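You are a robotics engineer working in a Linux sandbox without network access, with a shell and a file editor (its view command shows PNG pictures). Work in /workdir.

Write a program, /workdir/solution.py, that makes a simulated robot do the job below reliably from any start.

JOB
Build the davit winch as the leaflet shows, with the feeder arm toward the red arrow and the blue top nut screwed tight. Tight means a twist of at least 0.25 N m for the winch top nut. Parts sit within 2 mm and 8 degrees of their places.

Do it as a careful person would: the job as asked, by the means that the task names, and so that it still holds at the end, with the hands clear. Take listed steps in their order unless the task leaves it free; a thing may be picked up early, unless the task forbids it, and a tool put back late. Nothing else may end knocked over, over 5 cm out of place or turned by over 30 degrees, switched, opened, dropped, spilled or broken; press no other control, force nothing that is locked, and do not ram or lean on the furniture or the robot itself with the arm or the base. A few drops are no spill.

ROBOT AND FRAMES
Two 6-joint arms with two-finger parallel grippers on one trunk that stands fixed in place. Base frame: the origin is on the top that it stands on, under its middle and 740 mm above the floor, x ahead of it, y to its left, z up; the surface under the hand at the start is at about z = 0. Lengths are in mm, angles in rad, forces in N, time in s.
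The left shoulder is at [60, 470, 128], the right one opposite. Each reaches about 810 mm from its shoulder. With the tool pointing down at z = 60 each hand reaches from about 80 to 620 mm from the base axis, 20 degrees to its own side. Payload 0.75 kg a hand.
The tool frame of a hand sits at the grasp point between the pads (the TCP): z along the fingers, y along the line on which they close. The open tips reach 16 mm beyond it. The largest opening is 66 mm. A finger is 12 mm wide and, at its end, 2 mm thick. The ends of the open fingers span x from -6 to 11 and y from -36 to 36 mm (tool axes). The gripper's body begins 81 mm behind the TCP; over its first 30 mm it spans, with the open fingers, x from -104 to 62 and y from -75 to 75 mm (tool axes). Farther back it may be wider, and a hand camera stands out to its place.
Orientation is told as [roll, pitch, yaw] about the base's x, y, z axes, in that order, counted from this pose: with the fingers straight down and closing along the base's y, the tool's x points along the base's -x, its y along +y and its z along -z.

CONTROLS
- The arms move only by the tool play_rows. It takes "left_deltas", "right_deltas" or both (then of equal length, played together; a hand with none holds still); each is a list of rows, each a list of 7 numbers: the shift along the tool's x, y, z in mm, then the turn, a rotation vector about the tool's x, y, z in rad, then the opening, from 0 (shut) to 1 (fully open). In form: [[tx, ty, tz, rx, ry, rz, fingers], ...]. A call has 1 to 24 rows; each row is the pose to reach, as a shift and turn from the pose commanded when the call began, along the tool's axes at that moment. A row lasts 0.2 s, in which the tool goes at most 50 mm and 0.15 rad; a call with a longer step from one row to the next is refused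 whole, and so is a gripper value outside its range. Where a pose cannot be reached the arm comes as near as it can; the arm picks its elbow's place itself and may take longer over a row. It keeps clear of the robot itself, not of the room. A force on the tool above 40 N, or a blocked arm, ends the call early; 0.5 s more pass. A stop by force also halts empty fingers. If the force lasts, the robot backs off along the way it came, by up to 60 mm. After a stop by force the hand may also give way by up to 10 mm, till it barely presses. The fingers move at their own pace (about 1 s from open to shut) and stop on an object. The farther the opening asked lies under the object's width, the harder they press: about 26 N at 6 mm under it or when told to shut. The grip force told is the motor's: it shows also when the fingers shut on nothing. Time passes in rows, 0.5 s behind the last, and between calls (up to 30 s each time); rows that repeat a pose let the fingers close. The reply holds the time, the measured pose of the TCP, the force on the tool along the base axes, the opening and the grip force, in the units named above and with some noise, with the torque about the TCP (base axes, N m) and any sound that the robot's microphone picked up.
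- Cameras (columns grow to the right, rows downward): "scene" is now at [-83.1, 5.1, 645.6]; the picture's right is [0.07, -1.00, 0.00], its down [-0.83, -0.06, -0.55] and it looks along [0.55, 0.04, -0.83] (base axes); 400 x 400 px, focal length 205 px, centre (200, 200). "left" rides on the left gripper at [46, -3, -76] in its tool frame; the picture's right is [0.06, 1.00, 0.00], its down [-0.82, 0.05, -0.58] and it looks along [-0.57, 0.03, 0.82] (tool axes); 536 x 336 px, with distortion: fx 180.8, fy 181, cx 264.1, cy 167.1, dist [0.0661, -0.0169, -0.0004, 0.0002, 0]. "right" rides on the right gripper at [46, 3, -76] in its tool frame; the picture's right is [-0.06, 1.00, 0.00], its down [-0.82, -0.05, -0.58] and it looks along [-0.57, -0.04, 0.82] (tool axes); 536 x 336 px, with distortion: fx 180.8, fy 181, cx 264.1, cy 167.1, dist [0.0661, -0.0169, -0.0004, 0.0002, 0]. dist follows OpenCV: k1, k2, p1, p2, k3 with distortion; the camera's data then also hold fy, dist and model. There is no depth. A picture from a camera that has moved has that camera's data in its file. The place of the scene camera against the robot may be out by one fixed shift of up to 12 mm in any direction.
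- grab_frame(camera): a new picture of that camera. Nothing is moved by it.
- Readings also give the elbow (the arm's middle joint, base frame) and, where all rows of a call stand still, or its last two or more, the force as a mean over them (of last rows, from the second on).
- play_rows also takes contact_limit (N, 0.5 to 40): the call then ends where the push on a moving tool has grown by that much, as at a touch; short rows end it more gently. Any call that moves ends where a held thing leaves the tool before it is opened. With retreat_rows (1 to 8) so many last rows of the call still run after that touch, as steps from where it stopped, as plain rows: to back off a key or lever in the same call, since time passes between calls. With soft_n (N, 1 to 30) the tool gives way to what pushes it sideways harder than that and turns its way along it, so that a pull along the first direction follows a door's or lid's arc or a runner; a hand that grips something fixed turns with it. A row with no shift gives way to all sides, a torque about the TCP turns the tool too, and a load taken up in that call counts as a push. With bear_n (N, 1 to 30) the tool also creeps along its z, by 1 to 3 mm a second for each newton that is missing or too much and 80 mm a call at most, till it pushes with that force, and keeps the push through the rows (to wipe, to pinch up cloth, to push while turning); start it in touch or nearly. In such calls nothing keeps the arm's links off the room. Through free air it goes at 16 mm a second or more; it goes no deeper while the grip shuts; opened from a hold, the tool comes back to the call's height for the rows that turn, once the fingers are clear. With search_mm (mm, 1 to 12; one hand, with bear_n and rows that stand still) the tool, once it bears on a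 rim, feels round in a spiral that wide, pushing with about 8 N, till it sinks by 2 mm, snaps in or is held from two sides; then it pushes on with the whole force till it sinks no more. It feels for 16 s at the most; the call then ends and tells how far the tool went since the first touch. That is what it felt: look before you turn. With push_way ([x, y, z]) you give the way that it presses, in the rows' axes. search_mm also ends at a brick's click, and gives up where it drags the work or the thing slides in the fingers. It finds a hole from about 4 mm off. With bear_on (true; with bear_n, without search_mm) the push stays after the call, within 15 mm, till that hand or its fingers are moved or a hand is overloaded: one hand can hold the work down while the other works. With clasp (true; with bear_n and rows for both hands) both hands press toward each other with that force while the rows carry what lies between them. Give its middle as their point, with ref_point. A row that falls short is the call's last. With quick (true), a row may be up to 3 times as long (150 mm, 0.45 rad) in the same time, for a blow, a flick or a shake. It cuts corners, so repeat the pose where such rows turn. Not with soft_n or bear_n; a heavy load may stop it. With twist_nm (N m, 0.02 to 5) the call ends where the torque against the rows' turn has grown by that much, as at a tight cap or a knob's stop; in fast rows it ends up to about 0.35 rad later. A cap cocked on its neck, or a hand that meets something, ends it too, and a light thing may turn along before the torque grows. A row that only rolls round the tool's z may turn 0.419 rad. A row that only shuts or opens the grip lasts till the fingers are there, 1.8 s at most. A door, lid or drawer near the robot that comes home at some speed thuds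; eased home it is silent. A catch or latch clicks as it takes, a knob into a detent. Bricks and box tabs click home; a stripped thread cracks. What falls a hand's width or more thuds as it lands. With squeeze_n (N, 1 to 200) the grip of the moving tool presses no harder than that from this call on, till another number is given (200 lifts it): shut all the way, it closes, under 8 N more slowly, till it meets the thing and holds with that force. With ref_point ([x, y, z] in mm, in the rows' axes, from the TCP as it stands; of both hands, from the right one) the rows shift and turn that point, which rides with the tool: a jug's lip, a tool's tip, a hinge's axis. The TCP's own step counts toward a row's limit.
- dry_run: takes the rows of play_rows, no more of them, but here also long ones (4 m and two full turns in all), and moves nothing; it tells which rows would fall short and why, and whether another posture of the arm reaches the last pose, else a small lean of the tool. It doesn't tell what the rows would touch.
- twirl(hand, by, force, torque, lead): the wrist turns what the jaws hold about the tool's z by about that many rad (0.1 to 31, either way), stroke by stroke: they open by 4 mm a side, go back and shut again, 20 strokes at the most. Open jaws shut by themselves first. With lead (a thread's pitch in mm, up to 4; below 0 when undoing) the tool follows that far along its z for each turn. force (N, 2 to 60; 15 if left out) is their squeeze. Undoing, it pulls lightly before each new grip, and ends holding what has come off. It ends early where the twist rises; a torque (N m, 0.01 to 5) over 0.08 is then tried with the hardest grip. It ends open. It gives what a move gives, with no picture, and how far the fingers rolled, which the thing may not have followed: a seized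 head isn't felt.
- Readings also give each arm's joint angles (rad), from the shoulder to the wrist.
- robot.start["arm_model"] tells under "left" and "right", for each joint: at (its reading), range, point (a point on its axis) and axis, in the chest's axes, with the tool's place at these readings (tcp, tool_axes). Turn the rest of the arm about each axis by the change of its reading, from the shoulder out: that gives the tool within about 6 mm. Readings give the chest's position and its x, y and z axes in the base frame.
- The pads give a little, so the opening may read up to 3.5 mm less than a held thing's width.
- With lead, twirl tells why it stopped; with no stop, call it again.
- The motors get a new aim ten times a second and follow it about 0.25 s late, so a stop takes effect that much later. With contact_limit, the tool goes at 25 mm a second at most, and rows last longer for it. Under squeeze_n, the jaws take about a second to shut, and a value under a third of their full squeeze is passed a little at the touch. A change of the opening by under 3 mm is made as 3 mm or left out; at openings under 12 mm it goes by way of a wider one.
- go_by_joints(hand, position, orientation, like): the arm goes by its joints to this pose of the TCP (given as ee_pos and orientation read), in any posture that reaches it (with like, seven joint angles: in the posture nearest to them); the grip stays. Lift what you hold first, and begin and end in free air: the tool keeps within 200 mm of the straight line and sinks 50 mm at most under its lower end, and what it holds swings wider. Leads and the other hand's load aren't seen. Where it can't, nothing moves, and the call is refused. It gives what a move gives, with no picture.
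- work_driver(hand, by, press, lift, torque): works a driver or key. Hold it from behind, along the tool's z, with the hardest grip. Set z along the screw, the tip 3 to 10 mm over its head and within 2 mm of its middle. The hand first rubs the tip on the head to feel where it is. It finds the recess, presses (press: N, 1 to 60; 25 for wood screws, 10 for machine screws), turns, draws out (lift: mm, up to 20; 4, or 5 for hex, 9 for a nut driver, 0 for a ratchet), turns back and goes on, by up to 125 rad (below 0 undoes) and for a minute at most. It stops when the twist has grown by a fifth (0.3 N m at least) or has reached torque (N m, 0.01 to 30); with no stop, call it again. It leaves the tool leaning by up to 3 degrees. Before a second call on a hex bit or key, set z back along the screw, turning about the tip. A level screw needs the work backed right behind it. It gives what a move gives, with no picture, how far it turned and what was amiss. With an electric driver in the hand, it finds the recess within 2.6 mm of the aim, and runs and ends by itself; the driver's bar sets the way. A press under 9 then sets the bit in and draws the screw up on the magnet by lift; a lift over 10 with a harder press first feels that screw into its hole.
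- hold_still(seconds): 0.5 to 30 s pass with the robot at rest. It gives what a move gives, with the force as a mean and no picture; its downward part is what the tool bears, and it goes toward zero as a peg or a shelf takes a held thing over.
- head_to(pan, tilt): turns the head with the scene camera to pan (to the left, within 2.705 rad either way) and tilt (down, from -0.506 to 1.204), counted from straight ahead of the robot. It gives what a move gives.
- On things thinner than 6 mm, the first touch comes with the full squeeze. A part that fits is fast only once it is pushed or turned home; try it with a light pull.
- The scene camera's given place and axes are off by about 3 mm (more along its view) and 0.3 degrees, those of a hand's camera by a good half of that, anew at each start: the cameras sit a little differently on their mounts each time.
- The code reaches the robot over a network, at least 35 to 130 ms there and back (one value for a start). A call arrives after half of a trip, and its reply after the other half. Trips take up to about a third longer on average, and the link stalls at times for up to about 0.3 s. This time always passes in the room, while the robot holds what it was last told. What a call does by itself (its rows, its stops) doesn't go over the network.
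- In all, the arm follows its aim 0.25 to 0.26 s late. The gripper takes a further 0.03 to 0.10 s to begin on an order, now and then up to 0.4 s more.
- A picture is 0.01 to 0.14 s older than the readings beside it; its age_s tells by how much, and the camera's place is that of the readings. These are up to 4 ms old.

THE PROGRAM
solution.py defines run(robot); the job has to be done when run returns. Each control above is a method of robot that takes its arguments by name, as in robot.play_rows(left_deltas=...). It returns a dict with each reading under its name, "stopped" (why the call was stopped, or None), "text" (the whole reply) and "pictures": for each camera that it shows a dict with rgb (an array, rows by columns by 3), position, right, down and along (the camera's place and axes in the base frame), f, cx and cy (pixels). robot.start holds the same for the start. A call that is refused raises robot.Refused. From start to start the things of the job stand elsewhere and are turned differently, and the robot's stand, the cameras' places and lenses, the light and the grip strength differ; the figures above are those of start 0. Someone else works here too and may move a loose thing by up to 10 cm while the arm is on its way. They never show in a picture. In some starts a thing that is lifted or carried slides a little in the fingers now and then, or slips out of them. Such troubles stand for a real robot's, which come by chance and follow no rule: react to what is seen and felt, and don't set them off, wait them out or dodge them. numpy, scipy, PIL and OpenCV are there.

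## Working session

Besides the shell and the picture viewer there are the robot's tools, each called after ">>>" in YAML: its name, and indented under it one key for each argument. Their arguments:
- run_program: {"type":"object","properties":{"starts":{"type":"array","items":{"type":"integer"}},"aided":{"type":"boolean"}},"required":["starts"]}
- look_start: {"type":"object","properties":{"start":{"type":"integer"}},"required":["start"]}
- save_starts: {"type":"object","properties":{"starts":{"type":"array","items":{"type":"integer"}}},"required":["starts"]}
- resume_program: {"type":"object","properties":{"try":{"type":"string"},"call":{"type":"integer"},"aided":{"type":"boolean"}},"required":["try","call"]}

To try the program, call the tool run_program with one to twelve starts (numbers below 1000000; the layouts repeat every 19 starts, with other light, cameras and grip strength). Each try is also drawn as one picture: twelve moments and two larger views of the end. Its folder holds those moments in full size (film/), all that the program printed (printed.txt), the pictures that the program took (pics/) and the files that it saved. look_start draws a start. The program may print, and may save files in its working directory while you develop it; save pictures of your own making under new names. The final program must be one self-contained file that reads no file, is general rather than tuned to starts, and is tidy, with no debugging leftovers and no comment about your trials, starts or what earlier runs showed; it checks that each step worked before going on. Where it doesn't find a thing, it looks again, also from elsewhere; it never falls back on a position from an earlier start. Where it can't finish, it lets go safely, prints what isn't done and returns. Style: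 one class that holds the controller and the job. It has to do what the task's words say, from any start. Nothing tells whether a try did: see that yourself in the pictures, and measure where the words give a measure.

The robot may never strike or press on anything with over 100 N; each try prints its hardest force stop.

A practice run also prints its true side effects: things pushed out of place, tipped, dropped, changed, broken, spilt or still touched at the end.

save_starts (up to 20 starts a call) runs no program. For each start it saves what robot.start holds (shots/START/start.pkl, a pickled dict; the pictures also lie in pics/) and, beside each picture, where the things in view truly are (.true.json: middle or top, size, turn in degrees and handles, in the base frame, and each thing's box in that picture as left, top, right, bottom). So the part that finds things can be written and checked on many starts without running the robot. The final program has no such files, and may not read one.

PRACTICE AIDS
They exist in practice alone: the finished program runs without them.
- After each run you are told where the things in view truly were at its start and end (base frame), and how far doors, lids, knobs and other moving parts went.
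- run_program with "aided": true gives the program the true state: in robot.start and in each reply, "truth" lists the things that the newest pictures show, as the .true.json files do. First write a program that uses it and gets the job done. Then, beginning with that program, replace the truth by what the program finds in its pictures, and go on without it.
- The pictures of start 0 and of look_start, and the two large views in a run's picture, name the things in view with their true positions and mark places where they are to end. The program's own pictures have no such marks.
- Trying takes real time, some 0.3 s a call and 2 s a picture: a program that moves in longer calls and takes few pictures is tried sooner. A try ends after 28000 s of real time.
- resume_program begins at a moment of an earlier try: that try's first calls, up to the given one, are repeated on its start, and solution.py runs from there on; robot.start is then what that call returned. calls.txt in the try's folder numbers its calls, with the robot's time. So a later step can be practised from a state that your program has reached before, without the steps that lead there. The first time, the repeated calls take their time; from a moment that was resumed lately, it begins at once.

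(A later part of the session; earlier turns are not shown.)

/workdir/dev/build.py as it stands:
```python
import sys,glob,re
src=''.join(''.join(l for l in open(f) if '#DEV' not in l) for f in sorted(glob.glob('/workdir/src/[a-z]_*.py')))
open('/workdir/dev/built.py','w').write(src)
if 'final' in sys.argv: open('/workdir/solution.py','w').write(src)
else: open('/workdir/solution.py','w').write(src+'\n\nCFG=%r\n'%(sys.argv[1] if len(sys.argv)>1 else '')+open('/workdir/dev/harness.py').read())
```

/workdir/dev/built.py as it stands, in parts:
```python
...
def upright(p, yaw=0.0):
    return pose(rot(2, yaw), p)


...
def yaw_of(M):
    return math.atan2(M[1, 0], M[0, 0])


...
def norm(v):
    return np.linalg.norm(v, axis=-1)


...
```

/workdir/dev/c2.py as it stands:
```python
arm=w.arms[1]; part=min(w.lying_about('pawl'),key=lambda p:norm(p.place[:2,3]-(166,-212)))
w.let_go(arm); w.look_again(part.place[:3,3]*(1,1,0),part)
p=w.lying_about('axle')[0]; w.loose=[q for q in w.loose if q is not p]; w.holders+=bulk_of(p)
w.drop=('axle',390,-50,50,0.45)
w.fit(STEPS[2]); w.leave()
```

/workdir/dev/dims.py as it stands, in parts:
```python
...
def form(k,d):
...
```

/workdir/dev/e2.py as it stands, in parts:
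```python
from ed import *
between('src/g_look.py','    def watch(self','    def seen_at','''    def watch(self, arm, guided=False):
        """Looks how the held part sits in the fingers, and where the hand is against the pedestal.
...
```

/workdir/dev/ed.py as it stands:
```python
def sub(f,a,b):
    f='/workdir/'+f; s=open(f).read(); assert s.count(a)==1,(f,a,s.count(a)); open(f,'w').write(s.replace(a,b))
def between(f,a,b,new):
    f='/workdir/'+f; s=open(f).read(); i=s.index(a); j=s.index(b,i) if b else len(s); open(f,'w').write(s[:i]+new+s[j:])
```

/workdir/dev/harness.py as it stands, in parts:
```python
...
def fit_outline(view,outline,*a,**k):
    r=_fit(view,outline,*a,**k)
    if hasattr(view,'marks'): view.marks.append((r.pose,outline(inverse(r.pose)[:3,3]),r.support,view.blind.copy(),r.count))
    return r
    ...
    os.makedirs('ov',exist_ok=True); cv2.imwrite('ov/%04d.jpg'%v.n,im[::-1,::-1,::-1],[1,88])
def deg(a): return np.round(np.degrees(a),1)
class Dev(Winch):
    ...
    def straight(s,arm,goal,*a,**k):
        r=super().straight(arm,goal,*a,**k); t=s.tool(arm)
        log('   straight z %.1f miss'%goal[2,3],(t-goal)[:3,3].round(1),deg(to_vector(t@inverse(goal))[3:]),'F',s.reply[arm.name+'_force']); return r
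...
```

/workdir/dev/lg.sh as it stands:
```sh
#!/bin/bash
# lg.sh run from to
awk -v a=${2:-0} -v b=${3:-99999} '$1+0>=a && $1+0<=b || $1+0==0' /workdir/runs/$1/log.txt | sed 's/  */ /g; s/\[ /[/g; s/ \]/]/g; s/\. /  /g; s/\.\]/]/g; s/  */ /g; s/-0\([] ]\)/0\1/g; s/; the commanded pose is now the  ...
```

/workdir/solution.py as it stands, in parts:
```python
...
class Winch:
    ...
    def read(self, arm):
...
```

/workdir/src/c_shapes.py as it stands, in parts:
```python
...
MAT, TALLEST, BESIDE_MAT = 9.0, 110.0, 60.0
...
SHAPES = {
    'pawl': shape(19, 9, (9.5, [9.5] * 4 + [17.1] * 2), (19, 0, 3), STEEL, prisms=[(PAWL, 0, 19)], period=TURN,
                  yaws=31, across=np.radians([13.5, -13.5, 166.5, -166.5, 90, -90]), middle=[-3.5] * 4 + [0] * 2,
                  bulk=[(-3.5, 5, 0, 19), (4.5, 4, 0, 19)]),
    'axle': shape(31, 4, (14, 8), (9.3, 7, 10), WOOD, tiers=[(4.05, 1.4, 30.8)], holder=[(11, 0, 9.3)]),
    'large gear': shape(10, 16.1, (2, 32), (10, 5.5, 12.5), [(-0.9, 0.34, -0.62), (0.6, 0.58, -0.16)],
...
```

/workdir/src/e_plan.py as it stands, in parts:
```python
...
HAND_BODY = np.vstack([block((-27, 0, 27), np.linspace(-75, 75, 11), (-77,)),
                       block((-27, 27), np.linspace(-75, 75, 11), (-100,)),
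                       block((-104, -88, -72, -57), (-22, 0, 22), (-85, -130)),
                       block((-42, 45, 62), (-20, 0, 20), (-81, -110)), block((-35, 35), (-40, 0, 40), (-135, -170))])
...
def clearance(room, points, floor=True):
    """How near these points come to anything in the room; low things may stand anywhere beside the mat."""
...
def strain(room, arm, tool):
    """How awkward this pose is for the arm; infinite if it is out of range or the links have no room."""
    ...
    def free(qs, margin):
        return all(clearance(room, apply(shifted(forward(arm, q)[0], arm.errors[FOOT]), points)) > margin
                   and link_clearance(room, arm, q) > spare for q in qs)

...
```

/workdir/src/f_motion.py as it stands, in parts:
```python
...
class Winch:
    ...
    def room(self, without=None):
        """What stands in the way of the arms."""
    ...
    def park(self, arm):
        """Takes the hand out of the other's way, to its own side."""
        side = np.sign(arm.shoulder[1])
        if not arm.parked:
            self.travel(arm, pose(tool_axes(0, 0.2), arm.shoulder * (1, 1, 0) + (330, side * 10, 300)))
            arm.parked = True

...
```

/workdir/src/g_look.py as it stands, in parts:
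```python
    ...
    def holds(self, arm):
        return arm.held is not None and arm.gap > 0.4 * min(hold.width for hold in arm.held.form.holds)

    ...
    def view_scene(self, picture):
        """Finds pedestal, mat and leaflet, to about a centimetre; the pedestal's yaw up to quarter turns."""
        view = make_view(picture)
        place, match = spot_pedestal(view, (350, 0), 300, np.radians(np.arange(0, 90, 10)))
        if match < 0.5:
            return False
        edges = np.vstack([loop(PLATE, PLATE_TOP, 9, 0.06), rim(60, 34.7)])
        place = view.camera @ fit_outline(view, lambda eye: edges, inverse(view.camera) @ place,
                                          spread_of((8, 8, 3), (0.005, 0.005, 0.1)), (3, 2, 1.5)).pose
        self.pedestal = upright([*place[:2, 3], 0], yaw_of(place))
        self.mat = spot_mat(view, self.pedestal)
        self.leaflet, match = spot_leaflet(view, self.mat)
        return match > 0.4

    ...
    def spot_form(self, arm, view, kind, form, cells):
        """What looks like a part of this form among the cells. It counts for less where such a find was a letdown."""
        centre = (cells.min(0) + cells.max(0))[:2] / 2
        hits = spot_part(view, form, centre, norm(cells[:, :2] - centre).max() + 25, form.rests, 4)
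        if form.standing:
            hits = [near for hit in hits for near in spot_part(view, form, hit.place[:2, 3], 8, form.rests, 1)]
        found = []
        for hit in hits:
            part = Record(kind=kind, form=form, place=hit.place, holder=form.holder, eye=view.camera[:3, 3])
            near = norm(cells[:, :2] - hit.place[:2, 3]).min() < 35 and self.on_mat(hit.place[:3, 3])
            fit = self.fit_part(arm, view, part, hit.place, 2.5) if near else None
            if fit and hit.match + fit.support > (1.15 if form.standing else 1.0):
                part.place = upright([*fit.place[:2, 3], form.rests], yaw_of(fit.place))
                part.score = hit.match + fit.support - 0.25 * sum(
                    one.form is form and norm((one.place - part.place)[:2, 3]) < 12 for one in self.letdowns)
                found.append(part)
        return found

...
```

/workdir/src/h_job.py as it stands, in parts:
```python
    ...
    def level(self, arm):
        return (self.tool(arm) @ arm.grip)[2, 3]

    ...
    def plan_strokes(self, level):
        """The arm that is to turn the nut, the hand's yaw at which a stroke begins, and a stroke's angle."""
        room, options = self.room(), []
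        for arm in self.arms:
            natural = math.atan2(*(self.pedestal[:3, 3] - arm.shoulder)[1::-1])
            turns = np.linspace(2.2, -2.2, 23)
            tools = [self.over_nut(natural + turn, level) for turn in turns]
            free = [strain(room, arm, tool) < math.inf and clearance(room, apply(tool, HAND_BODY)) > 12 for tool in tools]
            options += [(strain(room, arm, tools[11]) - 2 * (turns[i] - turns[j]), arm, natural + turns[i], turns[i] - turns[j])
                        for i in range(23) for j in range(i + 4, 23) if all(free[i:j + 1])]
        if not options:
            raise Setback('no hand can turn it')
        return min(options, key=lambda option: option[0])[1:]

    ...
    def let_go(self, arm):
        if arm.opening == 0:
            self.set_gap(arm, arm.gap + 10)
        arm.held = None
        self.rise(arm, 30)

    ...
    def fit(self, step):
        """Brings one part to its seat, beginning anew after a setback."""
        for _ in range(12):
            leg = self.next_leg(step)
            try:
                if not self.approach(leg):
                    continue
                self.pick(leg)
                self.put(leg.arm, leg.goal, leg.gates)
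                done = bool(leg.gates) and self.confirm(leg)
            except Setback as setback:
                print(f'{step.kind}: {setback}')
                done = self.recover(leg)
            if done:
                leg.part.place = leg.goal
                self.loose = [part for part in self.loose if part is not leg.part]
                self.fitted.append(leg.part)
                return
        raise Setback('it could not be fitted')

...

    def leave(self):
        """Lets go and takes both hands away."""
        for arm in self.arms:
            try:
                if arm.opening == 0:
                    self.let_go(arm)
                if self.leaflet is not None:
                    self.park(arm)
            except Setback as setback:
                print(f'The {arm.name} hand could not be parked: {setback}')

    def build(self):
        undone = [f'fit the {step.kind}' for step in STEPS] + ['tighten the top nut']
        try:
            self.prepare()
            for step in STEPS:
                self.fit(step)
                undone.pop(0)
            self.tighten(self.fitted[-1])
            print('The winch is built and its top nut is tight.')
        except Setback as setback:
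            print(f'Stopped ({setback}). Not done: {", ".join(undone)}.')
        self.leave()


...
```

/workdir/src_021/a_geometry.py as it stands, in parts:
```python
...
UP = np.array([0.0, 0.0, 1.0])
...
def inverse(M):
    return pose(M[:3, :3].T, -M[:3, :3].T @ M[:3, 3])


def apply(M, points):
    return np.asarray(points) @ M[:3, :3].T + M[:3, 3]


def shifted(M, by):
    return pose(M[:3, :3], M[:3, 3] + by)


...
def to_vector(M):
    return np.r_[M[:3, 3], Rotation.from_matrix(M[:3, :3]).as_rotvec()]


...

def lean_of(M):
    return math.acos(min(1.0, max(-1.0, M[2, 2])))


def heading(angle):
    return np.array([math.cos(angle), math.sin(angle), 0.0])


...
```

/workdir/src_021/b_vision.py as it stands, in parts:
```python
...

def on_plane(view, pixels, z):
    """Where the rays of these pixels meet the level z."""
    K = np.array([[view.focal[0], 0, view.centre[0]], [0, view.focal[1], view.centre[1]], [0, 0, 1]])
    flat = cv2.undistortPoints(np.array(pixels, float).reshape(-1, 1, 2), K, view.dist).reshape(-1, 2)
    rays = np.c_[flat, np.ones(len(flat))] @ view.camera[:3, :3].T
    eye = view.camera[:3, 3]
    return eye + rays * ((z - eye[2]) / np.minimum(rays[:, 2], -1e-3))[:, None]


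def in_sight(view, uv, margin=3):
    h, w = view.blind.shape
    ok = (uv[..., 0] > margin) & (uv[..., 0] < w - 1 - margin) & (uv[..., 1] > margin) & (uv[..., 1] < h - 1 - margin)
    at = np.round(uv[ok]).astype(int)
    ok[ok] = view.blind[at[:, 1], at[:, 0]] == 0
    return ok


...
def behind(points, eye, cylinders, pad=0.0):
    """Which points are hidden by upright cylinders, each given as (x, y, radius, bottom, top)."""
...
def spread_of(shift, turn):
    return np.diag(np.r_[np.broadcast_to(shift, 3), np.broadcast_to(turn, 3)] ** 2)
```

```bash
cd /workdir; W=170 dev/lg.sh 029_start38 54 | grep -v "nudge\|travel\| part " | head -90
```

```text
 54 122 gap 0 -> 0.0 23.2
 54 122 SETBACK axle test drop
 54 122 SNAP r0054
 55 123 gap 10.0 -> 10.0 0.1
 56 125 straight z 103.7 miss [0 1.2 -1.3] [0.4 -0.1 -0.1] F [1.7, -1.8, -7.1]
 60 129 left ped none 1.00
 60 129 found axle [258.2 -186] 0.0 1.24
 60 129 RECOVERED False
 60 129 PLAN axle right cost 5.9 link 221 tilt 10.0 yaw 50.0 70.0 from [258 -186] to [226 -91 9] 8.2s
 63 148 SETBACK axle it is not where it was
 63 148 SNAP r0063
 64 150 straight z 123.9 miss [-0.8 1.2 0] [0.1 -0.2 0.1] F [0.8, 1.2, -6.5]
 68 154 right ped 0.96/112 odd 0.9 d [0.6 -0.3 0.1]
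 70 160 right ped none 1.00
 72 165 right ped none 0.00
 74 171 right ped 0.85/183 odd 0.8 d [-0.2 0.1 -0.2]
 74 171 found small gear [249.1 -213.2] 12.3 1.69
 74 171 found large gear [295 -166.6] 0.6 1.43
 74 171 found FALLEN axle [376.5 -87.5] 7.3 1.54
 74 171 found small gear [206 -170.4] 12.5 1.36
 74 171 RECOVERED False
 74 171 PLAN axle FALLEN rights=False right cost 10.9 link 227 tilt 10.0 yaw 7.3 -37.7 from [376 -88] to [386 -72 9] 3.3s
 77 182 straight z 41.8 miss [0.8 -0.6 0.5] [0.2 -0.1 -0.2] F [1.5, 1.5, 4.1]
 83 187 gap 0 -> 6.4 32.7
 84 189 straight z 41.4 miss [-0.2 0.7 -0.1] [0.2 0 -0.2] F [0.8, 0.4, -6.5]
 85 189 watch ['0.83/15', '0.94/16', '0.94/16'] dgrip [-0.3 0 -0.1] [0 0.1 0] off [-0.1 -17.2 15.5] [0.4 0.1 46] | ped none 0.76
 87 192 watch ['0.94/16', '0.94/16'] dgrip [0 0 0] [0 0 0] off [-0.3 0.2 24.9] [-0.1 -0.2 0] | ped none 1.00
 89 194 watch ['0.47/8', '0.50/8', '0.64/7'] dgrip [0 0 0] [0 0 0] off [-0.6 -0.5 5.7] [-0.1 -0.1 0.1] | ped none 1.00
 89 194 lower 15.0 -> 14.7 [-0.6 -0.5] [-0.1 -0.1 0.1] F [2 2 3]
 91 196 watch ['0.78/14'] dgrip [0 0 0] [0 0 0] off [-0.1 -1.6 0.6] [-0.5 -0.4 0.1] | ped none 1.00
 91 196 lower 7.0 -> 9.6 [-0.1 -1.6] [-0.5 -0.4 0.1] F [-3 -4 8]
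 93 198 gap 20.4 -> 20.4 0.0
 94 200 straight z 51.6 miss [-0.2 -0.2 -0.8] [0 0 0.2] F [1.0, 1.2, -5.2]
 94 200 PLAN axle FALLEN rights=True left cost 5.7 link 28 tilt 44.0 yaw -37.7 105.5 from [386 -72] to [378 98 36] 0.8s
 98 212 straight z 42.0 miss [-0.8 0.2 -0.6] [0.2 0.2 0.1] F [-5.2, 9.0, 2.5]
 116 228 gap 0 -> 6.4 32.9
 117 230 straight z 43.5 miss [-0.3 0.7 -2.1] [-0.1 0 0.2] F [2.7, -2.4, -7.3]
 118 230 watch ['0.85/17', '0.86/18', '0.84/16'] dgrip [0 0 0] [0 0 0] off [-168.2 32.1 -14.6] [0 0 -143.2] | ped none 0.87
 121 238 watch ['0.65/13', '0.52/12'] dgrip [0 0 0] [0 0 0] off [0.4 -0.3 32.1] [0 -0.1 0] | ped 0.79/106 odd 1.3 d [-0.6 -0.7 -0.2]
 123 240 watch ['0.75/15', '0.67/14'] dgrip [0 0 0] [0 0 0] off [0.2 -0.1 17.8] [0 -0.2 0] | ped 0.84/117 odd 1.1 d [-0.3 -0.3 -0.3]
 123 240 lower 55.2 -> 54.3 [0.2 -0.1] [0 -0.2 0] F [2 0 5]
 125 241 watch ['0.80/16', '0.76/16'] dgrip [0 0 0] [0 0 0] off [0.6 0.3 13.3] [0 -0.2 -0.1] | ped 0.85/115 odd 0.5 d [-0.1 0.1 -0.1]
 125 241 lower 50.7 -> 49.8 [0.6 0.3] [0 -0.2 -0.1] F [2 -1 4]
 127 243 watch ['0.60/12', '0.73/16'] dgrip [0 0 0] [0 0 0] off [0.9 -0.1 9.9] [0.1 -0.5 0.1] | ped 0.84/113 odd 0.7 d [-0.1 0 -0.2]
 127 243 lower 47.2 -> 46.4 [0.9 -0.1] [0.1 -0.5 0.1] F [-1 2 3]
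 129 245 watch ['0.72/13'] dgrip [0 0 0] [0 0 0] off [0.1 -0.2 3.3] [-0.1 -0.5 -0.3] | ped 0.80/105 odd 0.7 d [0 -0.2 0.1]
 129 245 lower 40.2 -> 39.8 [0.1 -0.2] [-0.1 -0.5 -0.3] F [0 1 3]
 131 246 watch ['0.72/13'] dgrip [0 0 0] [0 0 0] off [-1.6 -0.4 1.9] [0 -0.2 -0.3] | ped 0.82/105 odd 0.7 d [-0.1 0 -0.1]
 131 246 lower 34.5 -> 38.4 [-1.6 -0.4] [0 -0.2 -0.3] F [-6 2 6]
 133 248 watch ['0.67/12'] dgrip [0 0 0] [0 0 0] off [-2.3 -0.3 -2.9] [-0.3 0.1 -0.1] | ped 0.77/98 odd 0.5 d [-0.1 -0.1 -0.1]
 133 248 lower 31.5 -> 33.6 [-2.3 -0.3] [-0.3 0.1 -0.1] F [4 -5 5]
 135 250 gap 13.7 -> 13.2 0.1
 136 252 straight z 84.9 miss [0.3 0.4 -0.1] [0.1 -0.1 0.1] F [2.8, -2.0, -5.7]
 137 252 SEEN axle 0.96/23 [0.2 0 0.5] ped 0.84/115 odd 0.2 d [0 0 0]
 138 258 END wall 593
```

```bash
cd /workdir; W=150 dev/lg.sh 029_start38 96 116 | grep "nudge\| part "; cd dev; python3 - <<'E'
from ed import *
between('src/g_look.py',"            if fit and hit.match + fit.support > (1.15","        return found","""            part.score = hit.match + fit.support - 0.15 * (form is not SHAPES[kind]) if fit else 0.0
            if part.score > 1.0:
                part.place = upright([*fit.place[:2, 3], form.rests], yaw_of(fit.place))
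                part.score -= 0.25 * sum(one.form is form and norm((one.place - part.place)[:2, 3]) < 12
                                         for one in self.letdowns)
                found.append(part)
""")
sub('src/g_look.py','''        """What looks like a part of this form among the cells. It counts for less where such a find was a letdown."""''',
'''        """What looks like a part of this form among the cells. Stray forms and former letdowns count for less."""''')
E
```

```text
 97 210 part 0.66/37 odd 2.0 at [392.7 -75.2] -38.6 moved [7 -3.6] arm [0.2 -0.1 0.7] | ped none 1.00
 98 212 nudge z 31.7 miss [-0.8 0.3 -0.6] [0.2 0.2 0.1]
 99 212 part 0.79/44 odd 1.7 at [391.7 -74.4] -37.3 moved [-1 0.8] arm [0.3 -0.4 1.1] | ped none 1.00
 100 214 nudge z 19.8 miss [1.4 -1.7 3.8] [-0.4 0.5 -0.6]
 101 214 part 0.70/39 odd 1.0 at [391.7 -74.4] -37.4 moved [0 0] arm [-0.1 -0.1 0.5] | ped none 0.00
 102 215 nudge z 15.8 miss [2.3 -0.5 2.7] [0 -0.2 0.4]
 103 215 part 0.73/41 odd 0.8 at [391.6 -74.3] -37.4 moved [-0.1 0.1] arm [-0.2 -0.2 -0.1] | ped none 0.00
 104 218 nudge z 25.8 miss [0 -1.2 1.2] [0 0.2 0.1]
 105 218 part 0.66/37 odd 1.3 at [391.8 -74.5] -37.5 moved [0.2 -0.2] arm [-0.1 0.2 0.1] | ped none 0.14
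 106 219 nudge z 19.8 miss [-0.3 -0.3 1.1] [-1.1 0.2 -1.2]
 107 219 part 0.80/45 odd 0.6 at [391.8 -74.4] -37.5 moved [-0.1 0.1] arm [0 -0.1 0.2] | ped none 0.00
 108 221 nudge z 15.8 miss [-0.1 0 2.5] [-0.8 -0.1 -1.5]
 109 221 part 0.79/44 odd 0.6 at [391.7 -74.4] -37.4 moved [0 0] arm [0 -0.1 0.1] | ped none 0.00
 110 223 nudge z 15.5 miss [0.7 -1 3] [-1.3 -0.3 -1.5]
 111 223 part 0.86/48 odd 0.5 at [391.7 -74.3] -37.4 moved [0 0] arm [0.1 -0.1 0.1] | ped none 0.00
 112 224 nudge z 15.5 miss [0.8 -1 3] [-1.1 -0.2 -1.9]
 113 224 part 0.75/42 odd 0.3 at [391.7 -74.3] -37.5 moved [0 0] arm [0 0.1 -0.1] | ped none 0.00
 114 226 nudge z 15.5 miss [0.8 -0.7 2.8] [-1 -0.9 -1.1]
 115 226 part 0.68/38 odd 0.8 at [391.7 -74.3] -37.5 moved [0 0] arm [-0.2 -0.2 0.1] | ped none 0.14
```

```bash
cd /workdir/dev; python3 build.py final; cd ..; awk 'length>120 {print FILENAME":"FNR": "length": "$0}' src/*.py; python3 - <<'E'
import ast,re
s=open('/workdir/solution.py').read(); t=ast.parse(s)
names=[n.name for n in ast.walk(t) if isinstance(n,(ast.FunctionDef,ast.ClassDef))]
for n in t.body:
    if isinstance(n,ast.Assign):
        names+=[x.id for tg in n.targets for x in ast.walk(tg) if isinstance(x,ast.Name)]
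print([n for n in names if len(re.findall(r'\b%s\b'%n,s))<2])
for f in ast.walk(t):
    if isinstance(f,ast.FunctionDef):
        st={x.id for x in ast.walk(f) if isinstance(x,ast.Name) and isinstance(x.ctx,ast.Store)}|{a.arg for a in f.args.args}
        ld={x.id for x in ast.walk(f) if isinstance(x,ast.Name) and isinstance(x.ctx,ast.Load)}
        u=st-ld-{'_','self'}
        if u: print(f.name,u)
print(len(s.split('\n')))
E
```

```text
src/d_find.py:16: 123:     return np.clip((rgb[..., 1] - rgb[..., 0]) / (rgb[..., 1] + 6) / 0.12 - 0.4, 0, 1) * (rgb[..., 1] > 0.92 * rgb[..., 2])
src/d_find.py:90: 122:     fit = fit_outline(view, lambda eye: edges, inverse(view.camera) @ place, spread_of((15, 15, 3), (0.005, 0.005, 0.04)),
src/e_plan.py:28: 123:     return [(*apply(place, (x, 0, 0))[:2], radius, place[2, 3] + low, place[2, 3] + high) for x, radius, low, high in bulk]
src/e_plan.py:129: 121:     cost += 6 * sum(norm(to_vector(inverse(failed) @ tool) * (1, 1, 1, 70, 70, 70)) < 20 for failed in room.failed_holds)
src/f_motion.py:111: 121:         """A short, exact move of a point on the tool. A joint that would have to turn back is spared where it can be."""
src/g_look.py:235: 122:             if room_for and apart and not behind(apply(part.place, [part.form.face[0] * UP]), part.eye, taken[1:], -3)[0]:
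src/h_job.py:44: 121:         """Takes the hand over the part and finds it again. False if it lies so differently that a new plan is needed."""
src/h_job.py:213: 122:             free = [strain(room, arm, tool) < math.inf and clearance(room, apply(tool, HAND_BODY)) > 12 for tool in tools]
src/h_job.py:214: 128:             options += [(strain(room, arm, tools[11]) - 2 * (turns[i] - turns[j]), arm, natural + turns[i], turns[i] - turns[j])
['lean_of', 'on_plane', 'run', '__init__']
1885
```

```bash
cd /workdir/dev; python3 - <<'E'
from ed import *
between('src/a_geometry.py',"def lean_of(","def heading(","")
between('src/b_vision.py',"def on_plane(","def in_sight(","")
sub('dev/harness.py',"def deg(a)","def lean_of(M): return math.acos(min(1.0, max(-1.0, M[2, 2])))\ndef deg(a)")
sub('src/d_find.py',"""    return np.clip((rgb[..., 1] - rgb[..., 0]) / (rgb[..., 1] + 6) / 0.12 - 0.4, 0, 1) * (rgb[..., 1] > 0.92 * rgb[..., 2])""",
"""    r, g, b = np.moveaxis(rgb, -1, 0)
    return np.clip((g - r) / (g + 6) / 0.12 - 0.4, 0, 1) * (g > 0.92 * b)""")
sub('src/d_find.py',"""    fit = fit_outline(view, lambda eye: edges, inverse(view.camera) @ place, spread_of((15, 15, 3), (0.005, 0.005, 0.04)),
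                      (5, 4, 3, 2))
    place = view.camera @ fit.pose
""","""    place = view.camera @ fit_outline(view, lambda eye: edges, inverse(view.camera) @ place,
                                      spread_of((15, 15, 3), (0.005, 0.005, 0.04)), (5, 4, 3, 2)).pose
""")
sub('src/e_plan.py',"""    return [(*apply(place, (x, 0, 0))[:2], radius, place[2, 3] + low, place[2, 3] + high) for x, radius, low, high in bulk]""",
"""    z = place[2, 3]
    return [(*apply(place, (x, 0, 0))[:2], radius, z + low, z + high) for x, radius, low, high in bulk]""")
sub('src/e_plan.py',"""    cost += 6 * sum(norm(to_vector(inverse(failed) @ tool) * (1, 1, 1, 70, 70, 70)) < 20 for failed in room.failed_holds)""",
"""    cost += 6 * sum(norm(to_vector(inverse(hold) @ tool) * (1, 1, 1, 70, 70, 70)) < 20 for hold in room.failed_holds)""")
sub('src/f_motion.py',"A joint that would have to turn back is spared where it can be.","A joint that would have to turn back is spared if it can be.")
sub('src/g_look.py',"""            if room_for and apart and not behind(apply(part.place, [part.form.face[0] * UP]), part.eye, taken[1:], -3)[0]:""",
"""            face = apply(part.place, [part.form.face[0] * UP])
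            if room_for and apart and not behind(face, part.eye, taken[1:], -3).any():""")
sub('src/h_job.py',"False if it lies so differently that a new plan is needed.","False if it has moved so that a new plan is needed.")
between('src/h_job.py',"            free = [strain(room, arm, tool)","        if not options:","""            free = [strain(room, arm, tool) < math.inf and clearance(room, apply(tool, HAND_BODY)) > 12
                    for tool in tools]
            cost = strain(room, arm, tools[11])
            options += [(cost - 2 * (turns[i] - turns[j]), arm, natural + turns[i], turns[i] - turns[j])
                        for i in range(23) for j in range(i + 4, 23) if all(free[i:j + 1])]
""")
between('src/h_job.py',"    def leave(self):","    def build(self):",'''    def leave(self):
        """Lowers whatever is still held till it rests on something, lets go and takes both hands away."""
        for arm in self.arms:
            try:
                if self.holds(arm):
                    down = shifted(self.tool(arm), (MAT - self.level(arm)) * UP)
                    self.straight(arm, down, learn=False, contact_limit=15)
                if arm.opening == 0:
                    self.let_go(arm)
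                if self.leaflet is not None:
                    self.park(arm)
            except Setback as setback:
                print(f'The {arm.name} hand could not be parked: {setback}')

''')
sub('src/h_job.py',"""        except Setback as setback:
            print(f'Stopped (""","""        except (Setback, self.robot.Refused) as setback:
            print(f'Stopped (""")
E
python3 build.py "draw=0"; awk 'length>120' ../src/*.py; rm -rf ../src_030; cp -r ../src ../src_030; timeout 200 python3 p2.py 0; df -h /workdir | tail -1
```

```text
0 (np.float64(6.27302374814991), 'axle') [195. 258.] link 7 dist 86 slow 0.6 t 66 pawl:r36/5.7 RELAY pawl:r10/9.6 pawl:r36/4.6 axle:l20/0.9 axle:r20/0.9 large:l28/0.8 large:r28/0.7 small:l36/7.2(11) small:r20/3.8 thrus:l20/0.7 beari:l20/1.9 space:r28/4.3 beari:r28/3.2 drum:l10/0.0 black:l28/1.0 grey :l28/2.2(15) feede:l10/3.9 spind:l20/3.5 top n:l36/8.7(7) stroke left 4.4
/dev/vda        252G  9.4G   72G  12% /
```

```bash
cd /workdir; ls; ls src src_030; wc -l src/*; diff -r src src_030 && echo same; cat dev/build.py; ls runs | tail -20; df -h /workdir | tail -1
```

```text
dev
pics
runs
shots
solution.py
src
src_019
src_020
src_021
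src_030
start0
src:
a_geometry.py
b_vision.py
c_shapes.py
d_find.py
e_plan.py
f_motion.py
g_look.py
h_job.py

src_030:
a_geometry.py
b_vision.py
c_shapes.py
d_find.py
e_plan.py
f_motion.py
g_look.py
h_job.py
  146 src/a_geometry.py
  172 src/b_vision.py
  205 src/c_shapes.py
  291 src/d_find.py
  228 src/e_plan.py
  180 src/f_motion.py
  269 src/g_look.py
  392 src/h_job.py
 1883 total
same
import sys,glob,re
src=''.join(''.join(l for l in open(f) if '#DEV' not in l) for f in sorted(glob.glob('/workdir/src/[a-z]_*.py')))
open('/workdir/dev/built.py','w').write(src)
if 'final' in sys.argv: open('/workdir/solution.py','w').write(src)
else: open('/workdir/solution.py','w').write(src+'\n\nCFG=%r\n'%(sys.argv[1] if len(sys.argv)>1 else '')+open('/workdir/dev/harness.py').read())
020_start25
020_start7
020_start9
021_start21
021_start23
021_start24
021_start26
021_start27
021_start28
021_start30
021_start38
021_start44
022_start38
023_start38
024_start38
025_start38
026_start38
027_start38
028_start38
029_start38
/dev/vda        252G  9.4G   72G  12% /
```

```bash
cd /workdir; python3 dev/build.py "draw=0"; tail -c 300 solution.py; python3 -c "print([(n,n%19) for n in range(100,135)])"
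```

```text
 OPT:
            w=Dev(P); w.prepare()
            for k in range(OPT['upto']): w.fit(STEPS[k])
            w.leave()
        else: Dev(P).build()
    except Exception as e: log('TRACE',traceback.format_exc()[-1500:]); log('FAIL',repr(e))
    finally: flush(); log('END wall %.0f'%(time.time()-t0))
[(100, 5), (101, 6), (102, 7), (103, 8), (104, 9), (105, 10), (106, 11), (107, 12), (108, 13), (109, 14), (110, 15), (111, 16), (112, 17), (113, 18), (114, 0), (115, 1), (116, 2), (117, 3), (118, 4), (119, 5), (120, 6), (121, 7), (122, 8), (123, 9), (124, 10), (125, 11), (126, 12), (127, 13), (128, 14), (129, 15), (130, 16), (131, 17), (132, 18), (133, 0), (134, 1)]
```

>>> run_program:
  starts: [100,101,102,103,104,106,108,109,110,111]

```text
start 100: the program ran to its end; ended at 953 s after 740 calls; force stops 0; side effects: none; picture: runs/030_start100/film.png
truly, at the start (base frame, mm): gear axle middle [339.0, -120.0, 25.0], turned 45.0 degrees; large winch gear middle [297.0, -163.0, 14.0], turned 45.0 degrees; gear axle middle [297.0, -78.0, 25.0], turned 45.0 degrees; large winch gear middle [255.0, -120.0, 14.0], turned 45.0 degrees; thrust ring middle [233.0, -28.0, 13.0], turned 45.0 degrees; roller bearing middle [177.0, -85.0, 17.0], turned 45.0 degrees; bearing spacer middle [124.0, -138.0, 14.0], turned 45.0 degrees; roller bearing middle [124.0, -32.0, 17.0], turned 45.0 degrees; winch drum middle [453.0, 240.0, 49.0], turned 45.0 degrees; black tailing jaw middle [544.0, 106.0, 16.0], turned 45.0 degrees; grey tailing jaw middle [619.0, 180.0, 16.0], turned 45.0 degrees; line feeder arm middle [590.0, 300.0, 30.0], turned 45.0 degrees; winch spindle middle [182.0, 30.0, 58.0], turned 45.0 degrees; winch top nut middle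 [679.0, 240.0, 16.0], turned 45.0 degrees; winch pedestal middle [357.0, 74.0, 85.0], turned 45.0 degrees; winch leaflet middle [165.0, 273.0, 133.0], turned 43.0 degrees
truly, at the end (base frame, mm): winch drum middle [357.0, 74.0, 78.0], turned 21.0 degrees; black tailing jaw middle [357.0, 74.0, 125.0], turned 39.0 degrees; grey tailing jaw middle [357.0, 74.0, 138.0], turned 10.0 degrees; line feeder arm middle [367.0, 84.0, 137.0], turned 43.0 degrees; winch spindle middle [357.0, 75.0, 125.0], turned 70.0 degrees; winch top nut middle [357.0, 74.0, 160.0], turned -45.0 degrees; winch leaflet middle [165.0, 273.0, 133.0], turned 43.0 degrees
The winch is built and its top nut is tight.
740 953.3 END wall 3928

start 101: the simulator could not run this start; take another

start 102: the program ran to its end; ended at 966 s after 747 calls; force stops 0; side effects: none; picture: runs/030_start102/film.png
truly, at the start (base frame, mm): gear axle middle [339.0, -120.0, 25.0], turned 45.0 degrees; large winch gear middle [297.0, -163.0, 14.0], turned 45.0 degrees; gear axle middle [297.0, -78.0, 25.0], turned 45.0 degrees; large winch gear middle [255.0, -120.0, 14.0], turned 45.0 degrees; thrust ring middle [233.0, -28.0, 13.0], turned 45.0 degrees; roller bearing middle [177.0, -85.0, 17.0], turned 45.0 degrees; bearing spacer middle [124.0, -138.0, 14.0], turned 45.0 degrees; roller bearing middle [124.0, -32.0, 17.0], turned 45.0 degrees; winch drum middle [453.0, 240.0, 49.0], turned 45.0 degrees; black tailing jaw middle [544.0, 106.0, 16.0], turned 45.0 degrees; grey tailing jaw middle [619.0, 180.0, 16.0], turned 45.0 degrees; line feeder arm middle [590.0, 300.0, 30.0], turned 45.0 degrees; winch spindle middle [182.0, 30.0, 58.0], turned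 45.0 degrees; winch top nut middle [679.0, 240.0, 16.0], turned 45.0 degrees; winch leaflet middle [164.0, 252.0, 133.0], turned 44.0 degrees; winch pedestal middle [357.0, 74.0, 85.0], turned 45.0 degrees
truly, at the end (base frame, mm): winch drum middle [357.0, 74.0, 78.0], turned 20.0 degrees; black tailing jaw middle [358.0, 74.0, 125.0], turned 29.0 degrees; grey tailing jaw middle [357.0, 74.0, 138.0], turned 9.0 degrees; line feeder arm middle [367.0, 84.0, 137.0], turned 42.0 degrees; winch spindle middle [357.0, 74.0, 125.0], turned 61.0 degrees; winch top nut middle [357.0, 74.0, 160.0], turned -13.0 degrees; winch leaflet middle [164.0, 252.0, 133.0], turned 44.0 degrees
The winch is built and its top nut is tight.
747 965.6 END wall 4014

start 103: the program ran to its end; ended at 1030 s after 739 calls; force stops 0; side effects: none; picture: runs/030_start103/film.png
truly, at the start (base frame, mm): gear axle middle [339.0, -120.0, 25.0], turned 45.0 degrees; large winch gear middle [297.0, -163.0, 14.0], turned 45.0 degrees; gear axle middle [297.0, -78.0, 25.0], turned 45.0 degrees; large winch gear middle [255.0, -120.0, 14.0], turned 45.0 degrees; thrust ring middle [233.0, -28.0, 13.0], turned 45.0 degrees; roller bearing middle [177.0, -85.0, 17.0], turned 45.0 degrees; bearing spacer middle [124.0, -138.0, 14.0], turned 45.0 degrees; roller bearing middle [124.0, -32.0, 17.0], turned 45.0 degrees; winch drum middle [453.0, 240.0, 49.0], turned 45.0 degrees; black tailing jaw middle [544.0, 106.0, 16.0], turned 45.0 degrees; grey tailing jaw middle [619.0, 180.0, 16.0], turned 45.0 degrees; line feeder arm middle [590.0, 300.0, 30.0], turned 45.0 degrees; winch spindle middle [182.0, 30.0, 58.0], turned 45.0 degrees; winch top nut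 middle [679.0, 240.0, 16.0], turned 45.0 degrees; winch pedestal middle [357.0, 74.0, 85.0], turned 45.0 degrees; winch leaflet middle [156.0, 245.0, 133.0], turned 44.0 degrees
truly, at the end (base frame, mm): winch drum middle [357.0, 75.0, 78.0], turned 20.0 degrees; black tailing jaw middle [358.0, 74.0, 125.0], turned 19.0 degrees; grey tailing jaw middle [357.0, 74.0, 138.0], turned 9.0 degrees; line feeder arm middle [367.0, 83.0, 137.0], turned 43.0 degrees; winch spindle middle [357.0, 74.0, 125.0], turned 60.0 degrees; winch top nut middle [357.0, 74.0, 160.0], turned -21.0 degrees; winch leaflet middle [156.0, 245.0, 133.0], turned 44.0 degrees
truly, parts that move: blue mailer front wall turns from 90 (shut) to 0 (open) degrees: 0 at the start, 0 to 0 on the way, 0 at the end
thrust ring: it is not where it was
The winch is built and its top nut is tight.
739 1029.5 END wall 4587

start 104: the program ran to its end; ended at 997 s after 739 calls; force stops 0; side effects: none; picture: runs/030_start104/film.png
truly, at the start (base frame, mm): gear axle middle [339.0, -120.0, 25.0], turned 45.0 degrees; large winch gear middle [297.0, -163.0, 14.0], turned 45.0 degrees; small winch gear middle [251.0, -209.0, 14.0], turned 45.0 degrees; winch pawl middle [209.0, -251.0, 19.0], turned 45.0 degrees; gear axle middle [297.0, -78.0, 25.0], turned 45.0 degrees; large winch gear middle [255.0, -120.0, 14.0], turned 45.0 degrees; small winch gear middle [209.0, -166.0, 14.0], turned 45.0 degrees; thrust ring middle [233.0, -28.0, 13.0], turned 45.0 degrees; roller bearing middle [177.0, -85.0, 17.0], turned 45.0 degrees; bearing spacer middle [124.0, -138.0, 14.0], turned 45.0 degrees; roller bearing middle [124.0, -32.0, 17.0], turned 45.0 degrees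; winch drum middle [453.0, 240.0, 49.0], turned 45.0 degrees; black tailing jaw middle [544.0, 106.0, 16.0], turned 45.0 degrees; grey tailing jaw middle [619.0, 180.0, 16.0], turned 45.0 degrees; line feeder arm middle [590.0, 300.0, 30.0], turned 45.0 degrees; winch spindle middle [182.0, 30.0, 58.0], turned 45.0 degrees
truly, at the end (base frame, mm): winch drum middle [356.0, 74.0, 78.0], turned 20.0 degrees; black tailing jaw middle [357.0, 74.0, 125.0], turned 29.0 degrees; grey tailing jaw middle [357.0, 74.0, 138.0], turned -1.0 degrees; line feeder arm middle [368.0, 84.0, 137.0], turned 42.0 degrees; winch spindle middle [357.0, 74.0, 125.0], turned 60.0 degrees; winch top nut middle [357.0, 74.0, 160.0], turned -40.0 degrees; winch leaflet middle [160.0, 233.0, 133.0], turned 46.0 degrees
The winch is built and its top nut is tight.
739 997.0 END wall 4249

start 106: the simulator could not run this start; take another

start 108: the program ran to its end; ended at 1056 s after 785 calls; force stops 0; side effects: none; picture: runs/030_start108/film.png
truly, at the start (base frame, mm): gear axle middle [339.0, -120.0, 25.0], turned 45.0 degrees; large winch gear middle [297.0, -163.0, 14.0], turned 45.0 degrees; small winch gear middle [251.0, -209.0, 14.0], turned 45.0 degrees; gear axle middle [297.0, -78.0, 25.0], turned 45.0 degrees; large winch gear middle [255.0, -120.0, 14.0], turned 45.0 degrees; small winch gear middle [209.0, -166.0, 14.0], turned 45.0 degrees; thrust ring middle [233.0, -28.0, 13.0], turned 45.0 degrees; roller bearing middle [177.0, -85.0, 17.0], turned 45.0 degrees; bearing spacer middle [124.0, -138.0, 14.0], turned 45.0 degrees; roller bearing middle [124.0, -32.0, 17.0], turned 45.0 degrees; winch drum middle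 [453.0, 240.0, 49.0], turned 45.0 degrees; black tailing jaw middle [544.0, 106.0, 16.0], turned 45.0 degrees; grey tailing jaw middle [619.0, 180.0, 16.0], turned 45.0 degrees; line feeder arm middle [590.0, 300.0, 30.0], turned 45.0 degrees; winch spindle middle [182.0, 30.0, 58.0], turned 45.0 degrees; winch top nut middle [679.0, 240.0, 16.0], turned 45.0 degrees
truly, at the end (base frame, mm): winch drum middle [358.0, 74.0, 78.0], turned 19.0 degrees; black tailing jaw middle [357.0, 74.0, 125.0], turned 27.0 degrees; grey tailing jaw middle [357.0, 74.0, 138.0], turned 18.0 degrees; line feeder arm middle [367.0, 84.0, 137.0], turned 44.0 degrees; winch spindle middle [357.0, 75.0, 125.0], turned 61.0 degrees; winch top nut middle [357.0, 74.0, 160.0], turned -25.0 degrees; winch leaflet middle [178.0, 251.0, 133.0], turned 43.0 degrees
large gear: a move was cut short (None)
small gear: the fingers are blocked
The winch is built and its top nut is tight.
785 1055.5 END wall 4356

start 109: the program ran to its end; ended at 976 s after 733 calls; force stops 0; side effects: none; picture: runs/030_start109/film.png
truly, at the start (base frame, mm): gear axle middle [339.0, -120.0, 25.0], turned 45.0 degrees; large winch gear middle [297.0, -163.0, 14.0], turned 45.0 degrees; small winch gear middle [251.0, -209.0, 14.0], turned 45.0 degrees; gear axle middle [297.0, -78.0, 25.0], turned 45.0 degrees; large winch gear middle [255.0, -120.0, 14.0], turned 45.0 degrees; small winch gear middle [209.0, -166.0, 14.0], turned 45.0 degrees; thrust ring middle [233.0, -28.0, 13.0], turned 45.0 degrees; roller bearing middle [177.0, -85.0, 17.0], turned 45.0 degrees; bearing spacer middle [124.0, -138.0, 14.0], turned 45.0 degrees; roller bearing middle [124.0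, -32.0, 17.0], turned 45.0 degrees; winch drum middle [453.0, 240.0, 49.0], turned 45.0 degrees; black tailing jaw middle [544.0, 106.0, 16.0], turned 45.0 degrees; grey tailing jaw middle [619.0, 180.0, 16.0], turned 45.0 degrees; line feeder arm middle [590.0, 300.0, 30.0], turned 45.0 degrees; winch spindle middle [182.0, 30.0, 58.0], turned 45.0 degrees; winch top nut middle [679.0, 240.0, 16.0], turned 45.0 degrees
truly, at the end (base frame, mm): winch drum middle [357.0, 75.0, 78.0], turned 20.0 degrees; black tailing jaw middle [357.0, 74.0, 125.0], turned 29.0 degrees; grey tailing jaw middle [357.0, 75.0, 138.0], turned 10.0 degrees; line feeder arm middle [367.0, 84.0, 137.0], turned 45.0 degrees; winch spindle middle [357.0, 75.0, 125.0], turned 61.0 degrees; winch top nut middle [357.0, 74.0, 160.0], turned -68.0 degrees; winch leaflet middle [211.0, 289.0, 133.0], turned 40.0 degrees
The winch is built and its top nut is tight.
733 975.8 END wall 4201

start 110: the program ran to its end; ended at 1137 s after 713 calls; force stops 0; side effects: none; picture: runs/030_start110/film.png
truly, at the start (base frame, mm): gear axle middle [339.0, -120.0, 25.0], turned 45.0 degrees; large winch gear middle [297.0, -163.0, 14.0], turned 45.0 degrees; gear axle middle [297.0, -78.0, 25.0], turned 45.0 degrees; large winch gear middle [255.0, -120.0, 14.0], turned 45.0 degrees; thrust ring middle [233.0, -28.0, 13.0], turned 45.0 degrees; roller bearing middle [177.0, -85.0, 17.0], turned 45.0 degrees; bearing spacer middle [124.0, -138.0, 14.0], turned 45.0 degrees; roller bearing middle [124.0, -32.0, 17.0], turned 45.0 degrees; winch drum middle [453.0, 240.0, 49.0], turned 45.0 degrees; black tailing jaw middle [544.0, 106.0, 16.0], turned 45.0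 degrees; grey tailing jaw middle [619.0, 180.0, 16.0], turned 45.0 degrees; line feeder arm middle [590.0, 300.0, 30.0], turned 45.0 degrees; winch spindle middle [182.0, 30.0, 58.0], turned 45.0 degrees; winch top nut middle [679.0, 240.0, 16.0], turned 45.0 degrees; winch leaflet middle [176.0, 262.0, 133.0], turned 43.0 degrees; winch pedestal middle [357.0, 74.0, 85.0], turned 45.0 degrees
truly, at the end (base frame, mm): winch drum middle [357.0, 75.0, 78.0], turned 24.0 degrees; black tailing jaw middle [483.0, 78.0, 25.0], turned 35.0 degrees; grey tailing jaw middle [619.0, 180.0, 16.0], turned 45.0 degrees; line feeder arm middle [590.0, 300.0, 30.0], turned 45.0 degrees; winch spindle middle [182.0, 31.0, 58.0], turned 45.0 degrees; winch top nut middle [679.0, 241.0, 16.0], turned 45.0 degrees; winch leaflet middle [176.0, 262.0, 133.0], turned 43.0 degrees
truly, parts that move: blue mailer front wall turns from 90 (shut) to 0 (open) degrees: 0 at the start, 0 to 0 on the way, 0 at the end
black jaw: a move was cut short (None)
Stopped (it is not found). Not done: fit the black jaw, fit the grey jaw, fit the feeder arm, fit the spindle, fit the top nut, tighten the top nut.
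713 1136.7 END wall 4236

start 111: the program ran to its end; ended at 1062 s after 759 calls; force stops 1, the hardest at 40 N; side effects: none; picture: runs/030_start111/film.png
truly, at the start (base frame, mm): gear axle middle [339.0, -120.0, 25.0], turned 45.0 degrees; large winch gear middle [297.0, -163.0, 14.0], turned 45.0 degrees; small winch gear middle [251.0, -209.0, 14.0], turned 45.0 degrees; gear axle middle [297.0, -78.0, 25.0], turned 45.0 degrees; large winch gear middle [255.0, -120.0, 14.0], turned 45.0 degrees; small winch gear middle [209.0, -166.0, 14.0], turned 45.0 degrees; thrust ring middle [233.0, -28.0, 13.0], turned 45.0 degrees; roller bearing middle [177.0, -85.0, 17.0], turned 45.0 degrees; bearing spacer middle [124.0, -138.0, 14.0], turned 45.0 degrees; roller bearing middle [124.0, -32.0, 17.0], turned 45.0 degrees; winch drum middle [453.0, 240.0, 49.0], turned 45.0 degrees; black tailing jaw middle [544.0, 106.0, 16.0], turned 45.0 degrees; grey tailing jaw middle [619.0, 180.0, 16.0], turned 45.0 degrees; line feeder arm middle [590.0, 300.0, 30.0], turned 45.0 degrees; winch spindle middle [182.0, 30.0, 58.0], turned 45.0 degrees; winch top nut middle [679.0, 240.0, 16.0], turned 45.0 degrees
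truly, at the end (base frame, mm): winch drum middle [358.0, 75.0, 78.0], turned 20.0 degrees; black tailing jaw middle [358.0, 74.0, 125.0], turned 30.0 degrees; grey tailing jaw middle [357.0, 75.0, 138.0], turned 28.0 degrees; line feeder arm middle [367.0, 84.0, 137.0], turned 44.0 degrees; winch spindle middle [357.0, 75.0, 125.0], turned 61.0 degrees; winch top nut middle [357.0, 74.0, 160.0], turned -27.0 degrees; winch leaflet middle [158.0, 258.0, 133.0], turned 40.0 degrees
The winch is built and its top nut is tight.
759 1061.6 END wall 4793
```

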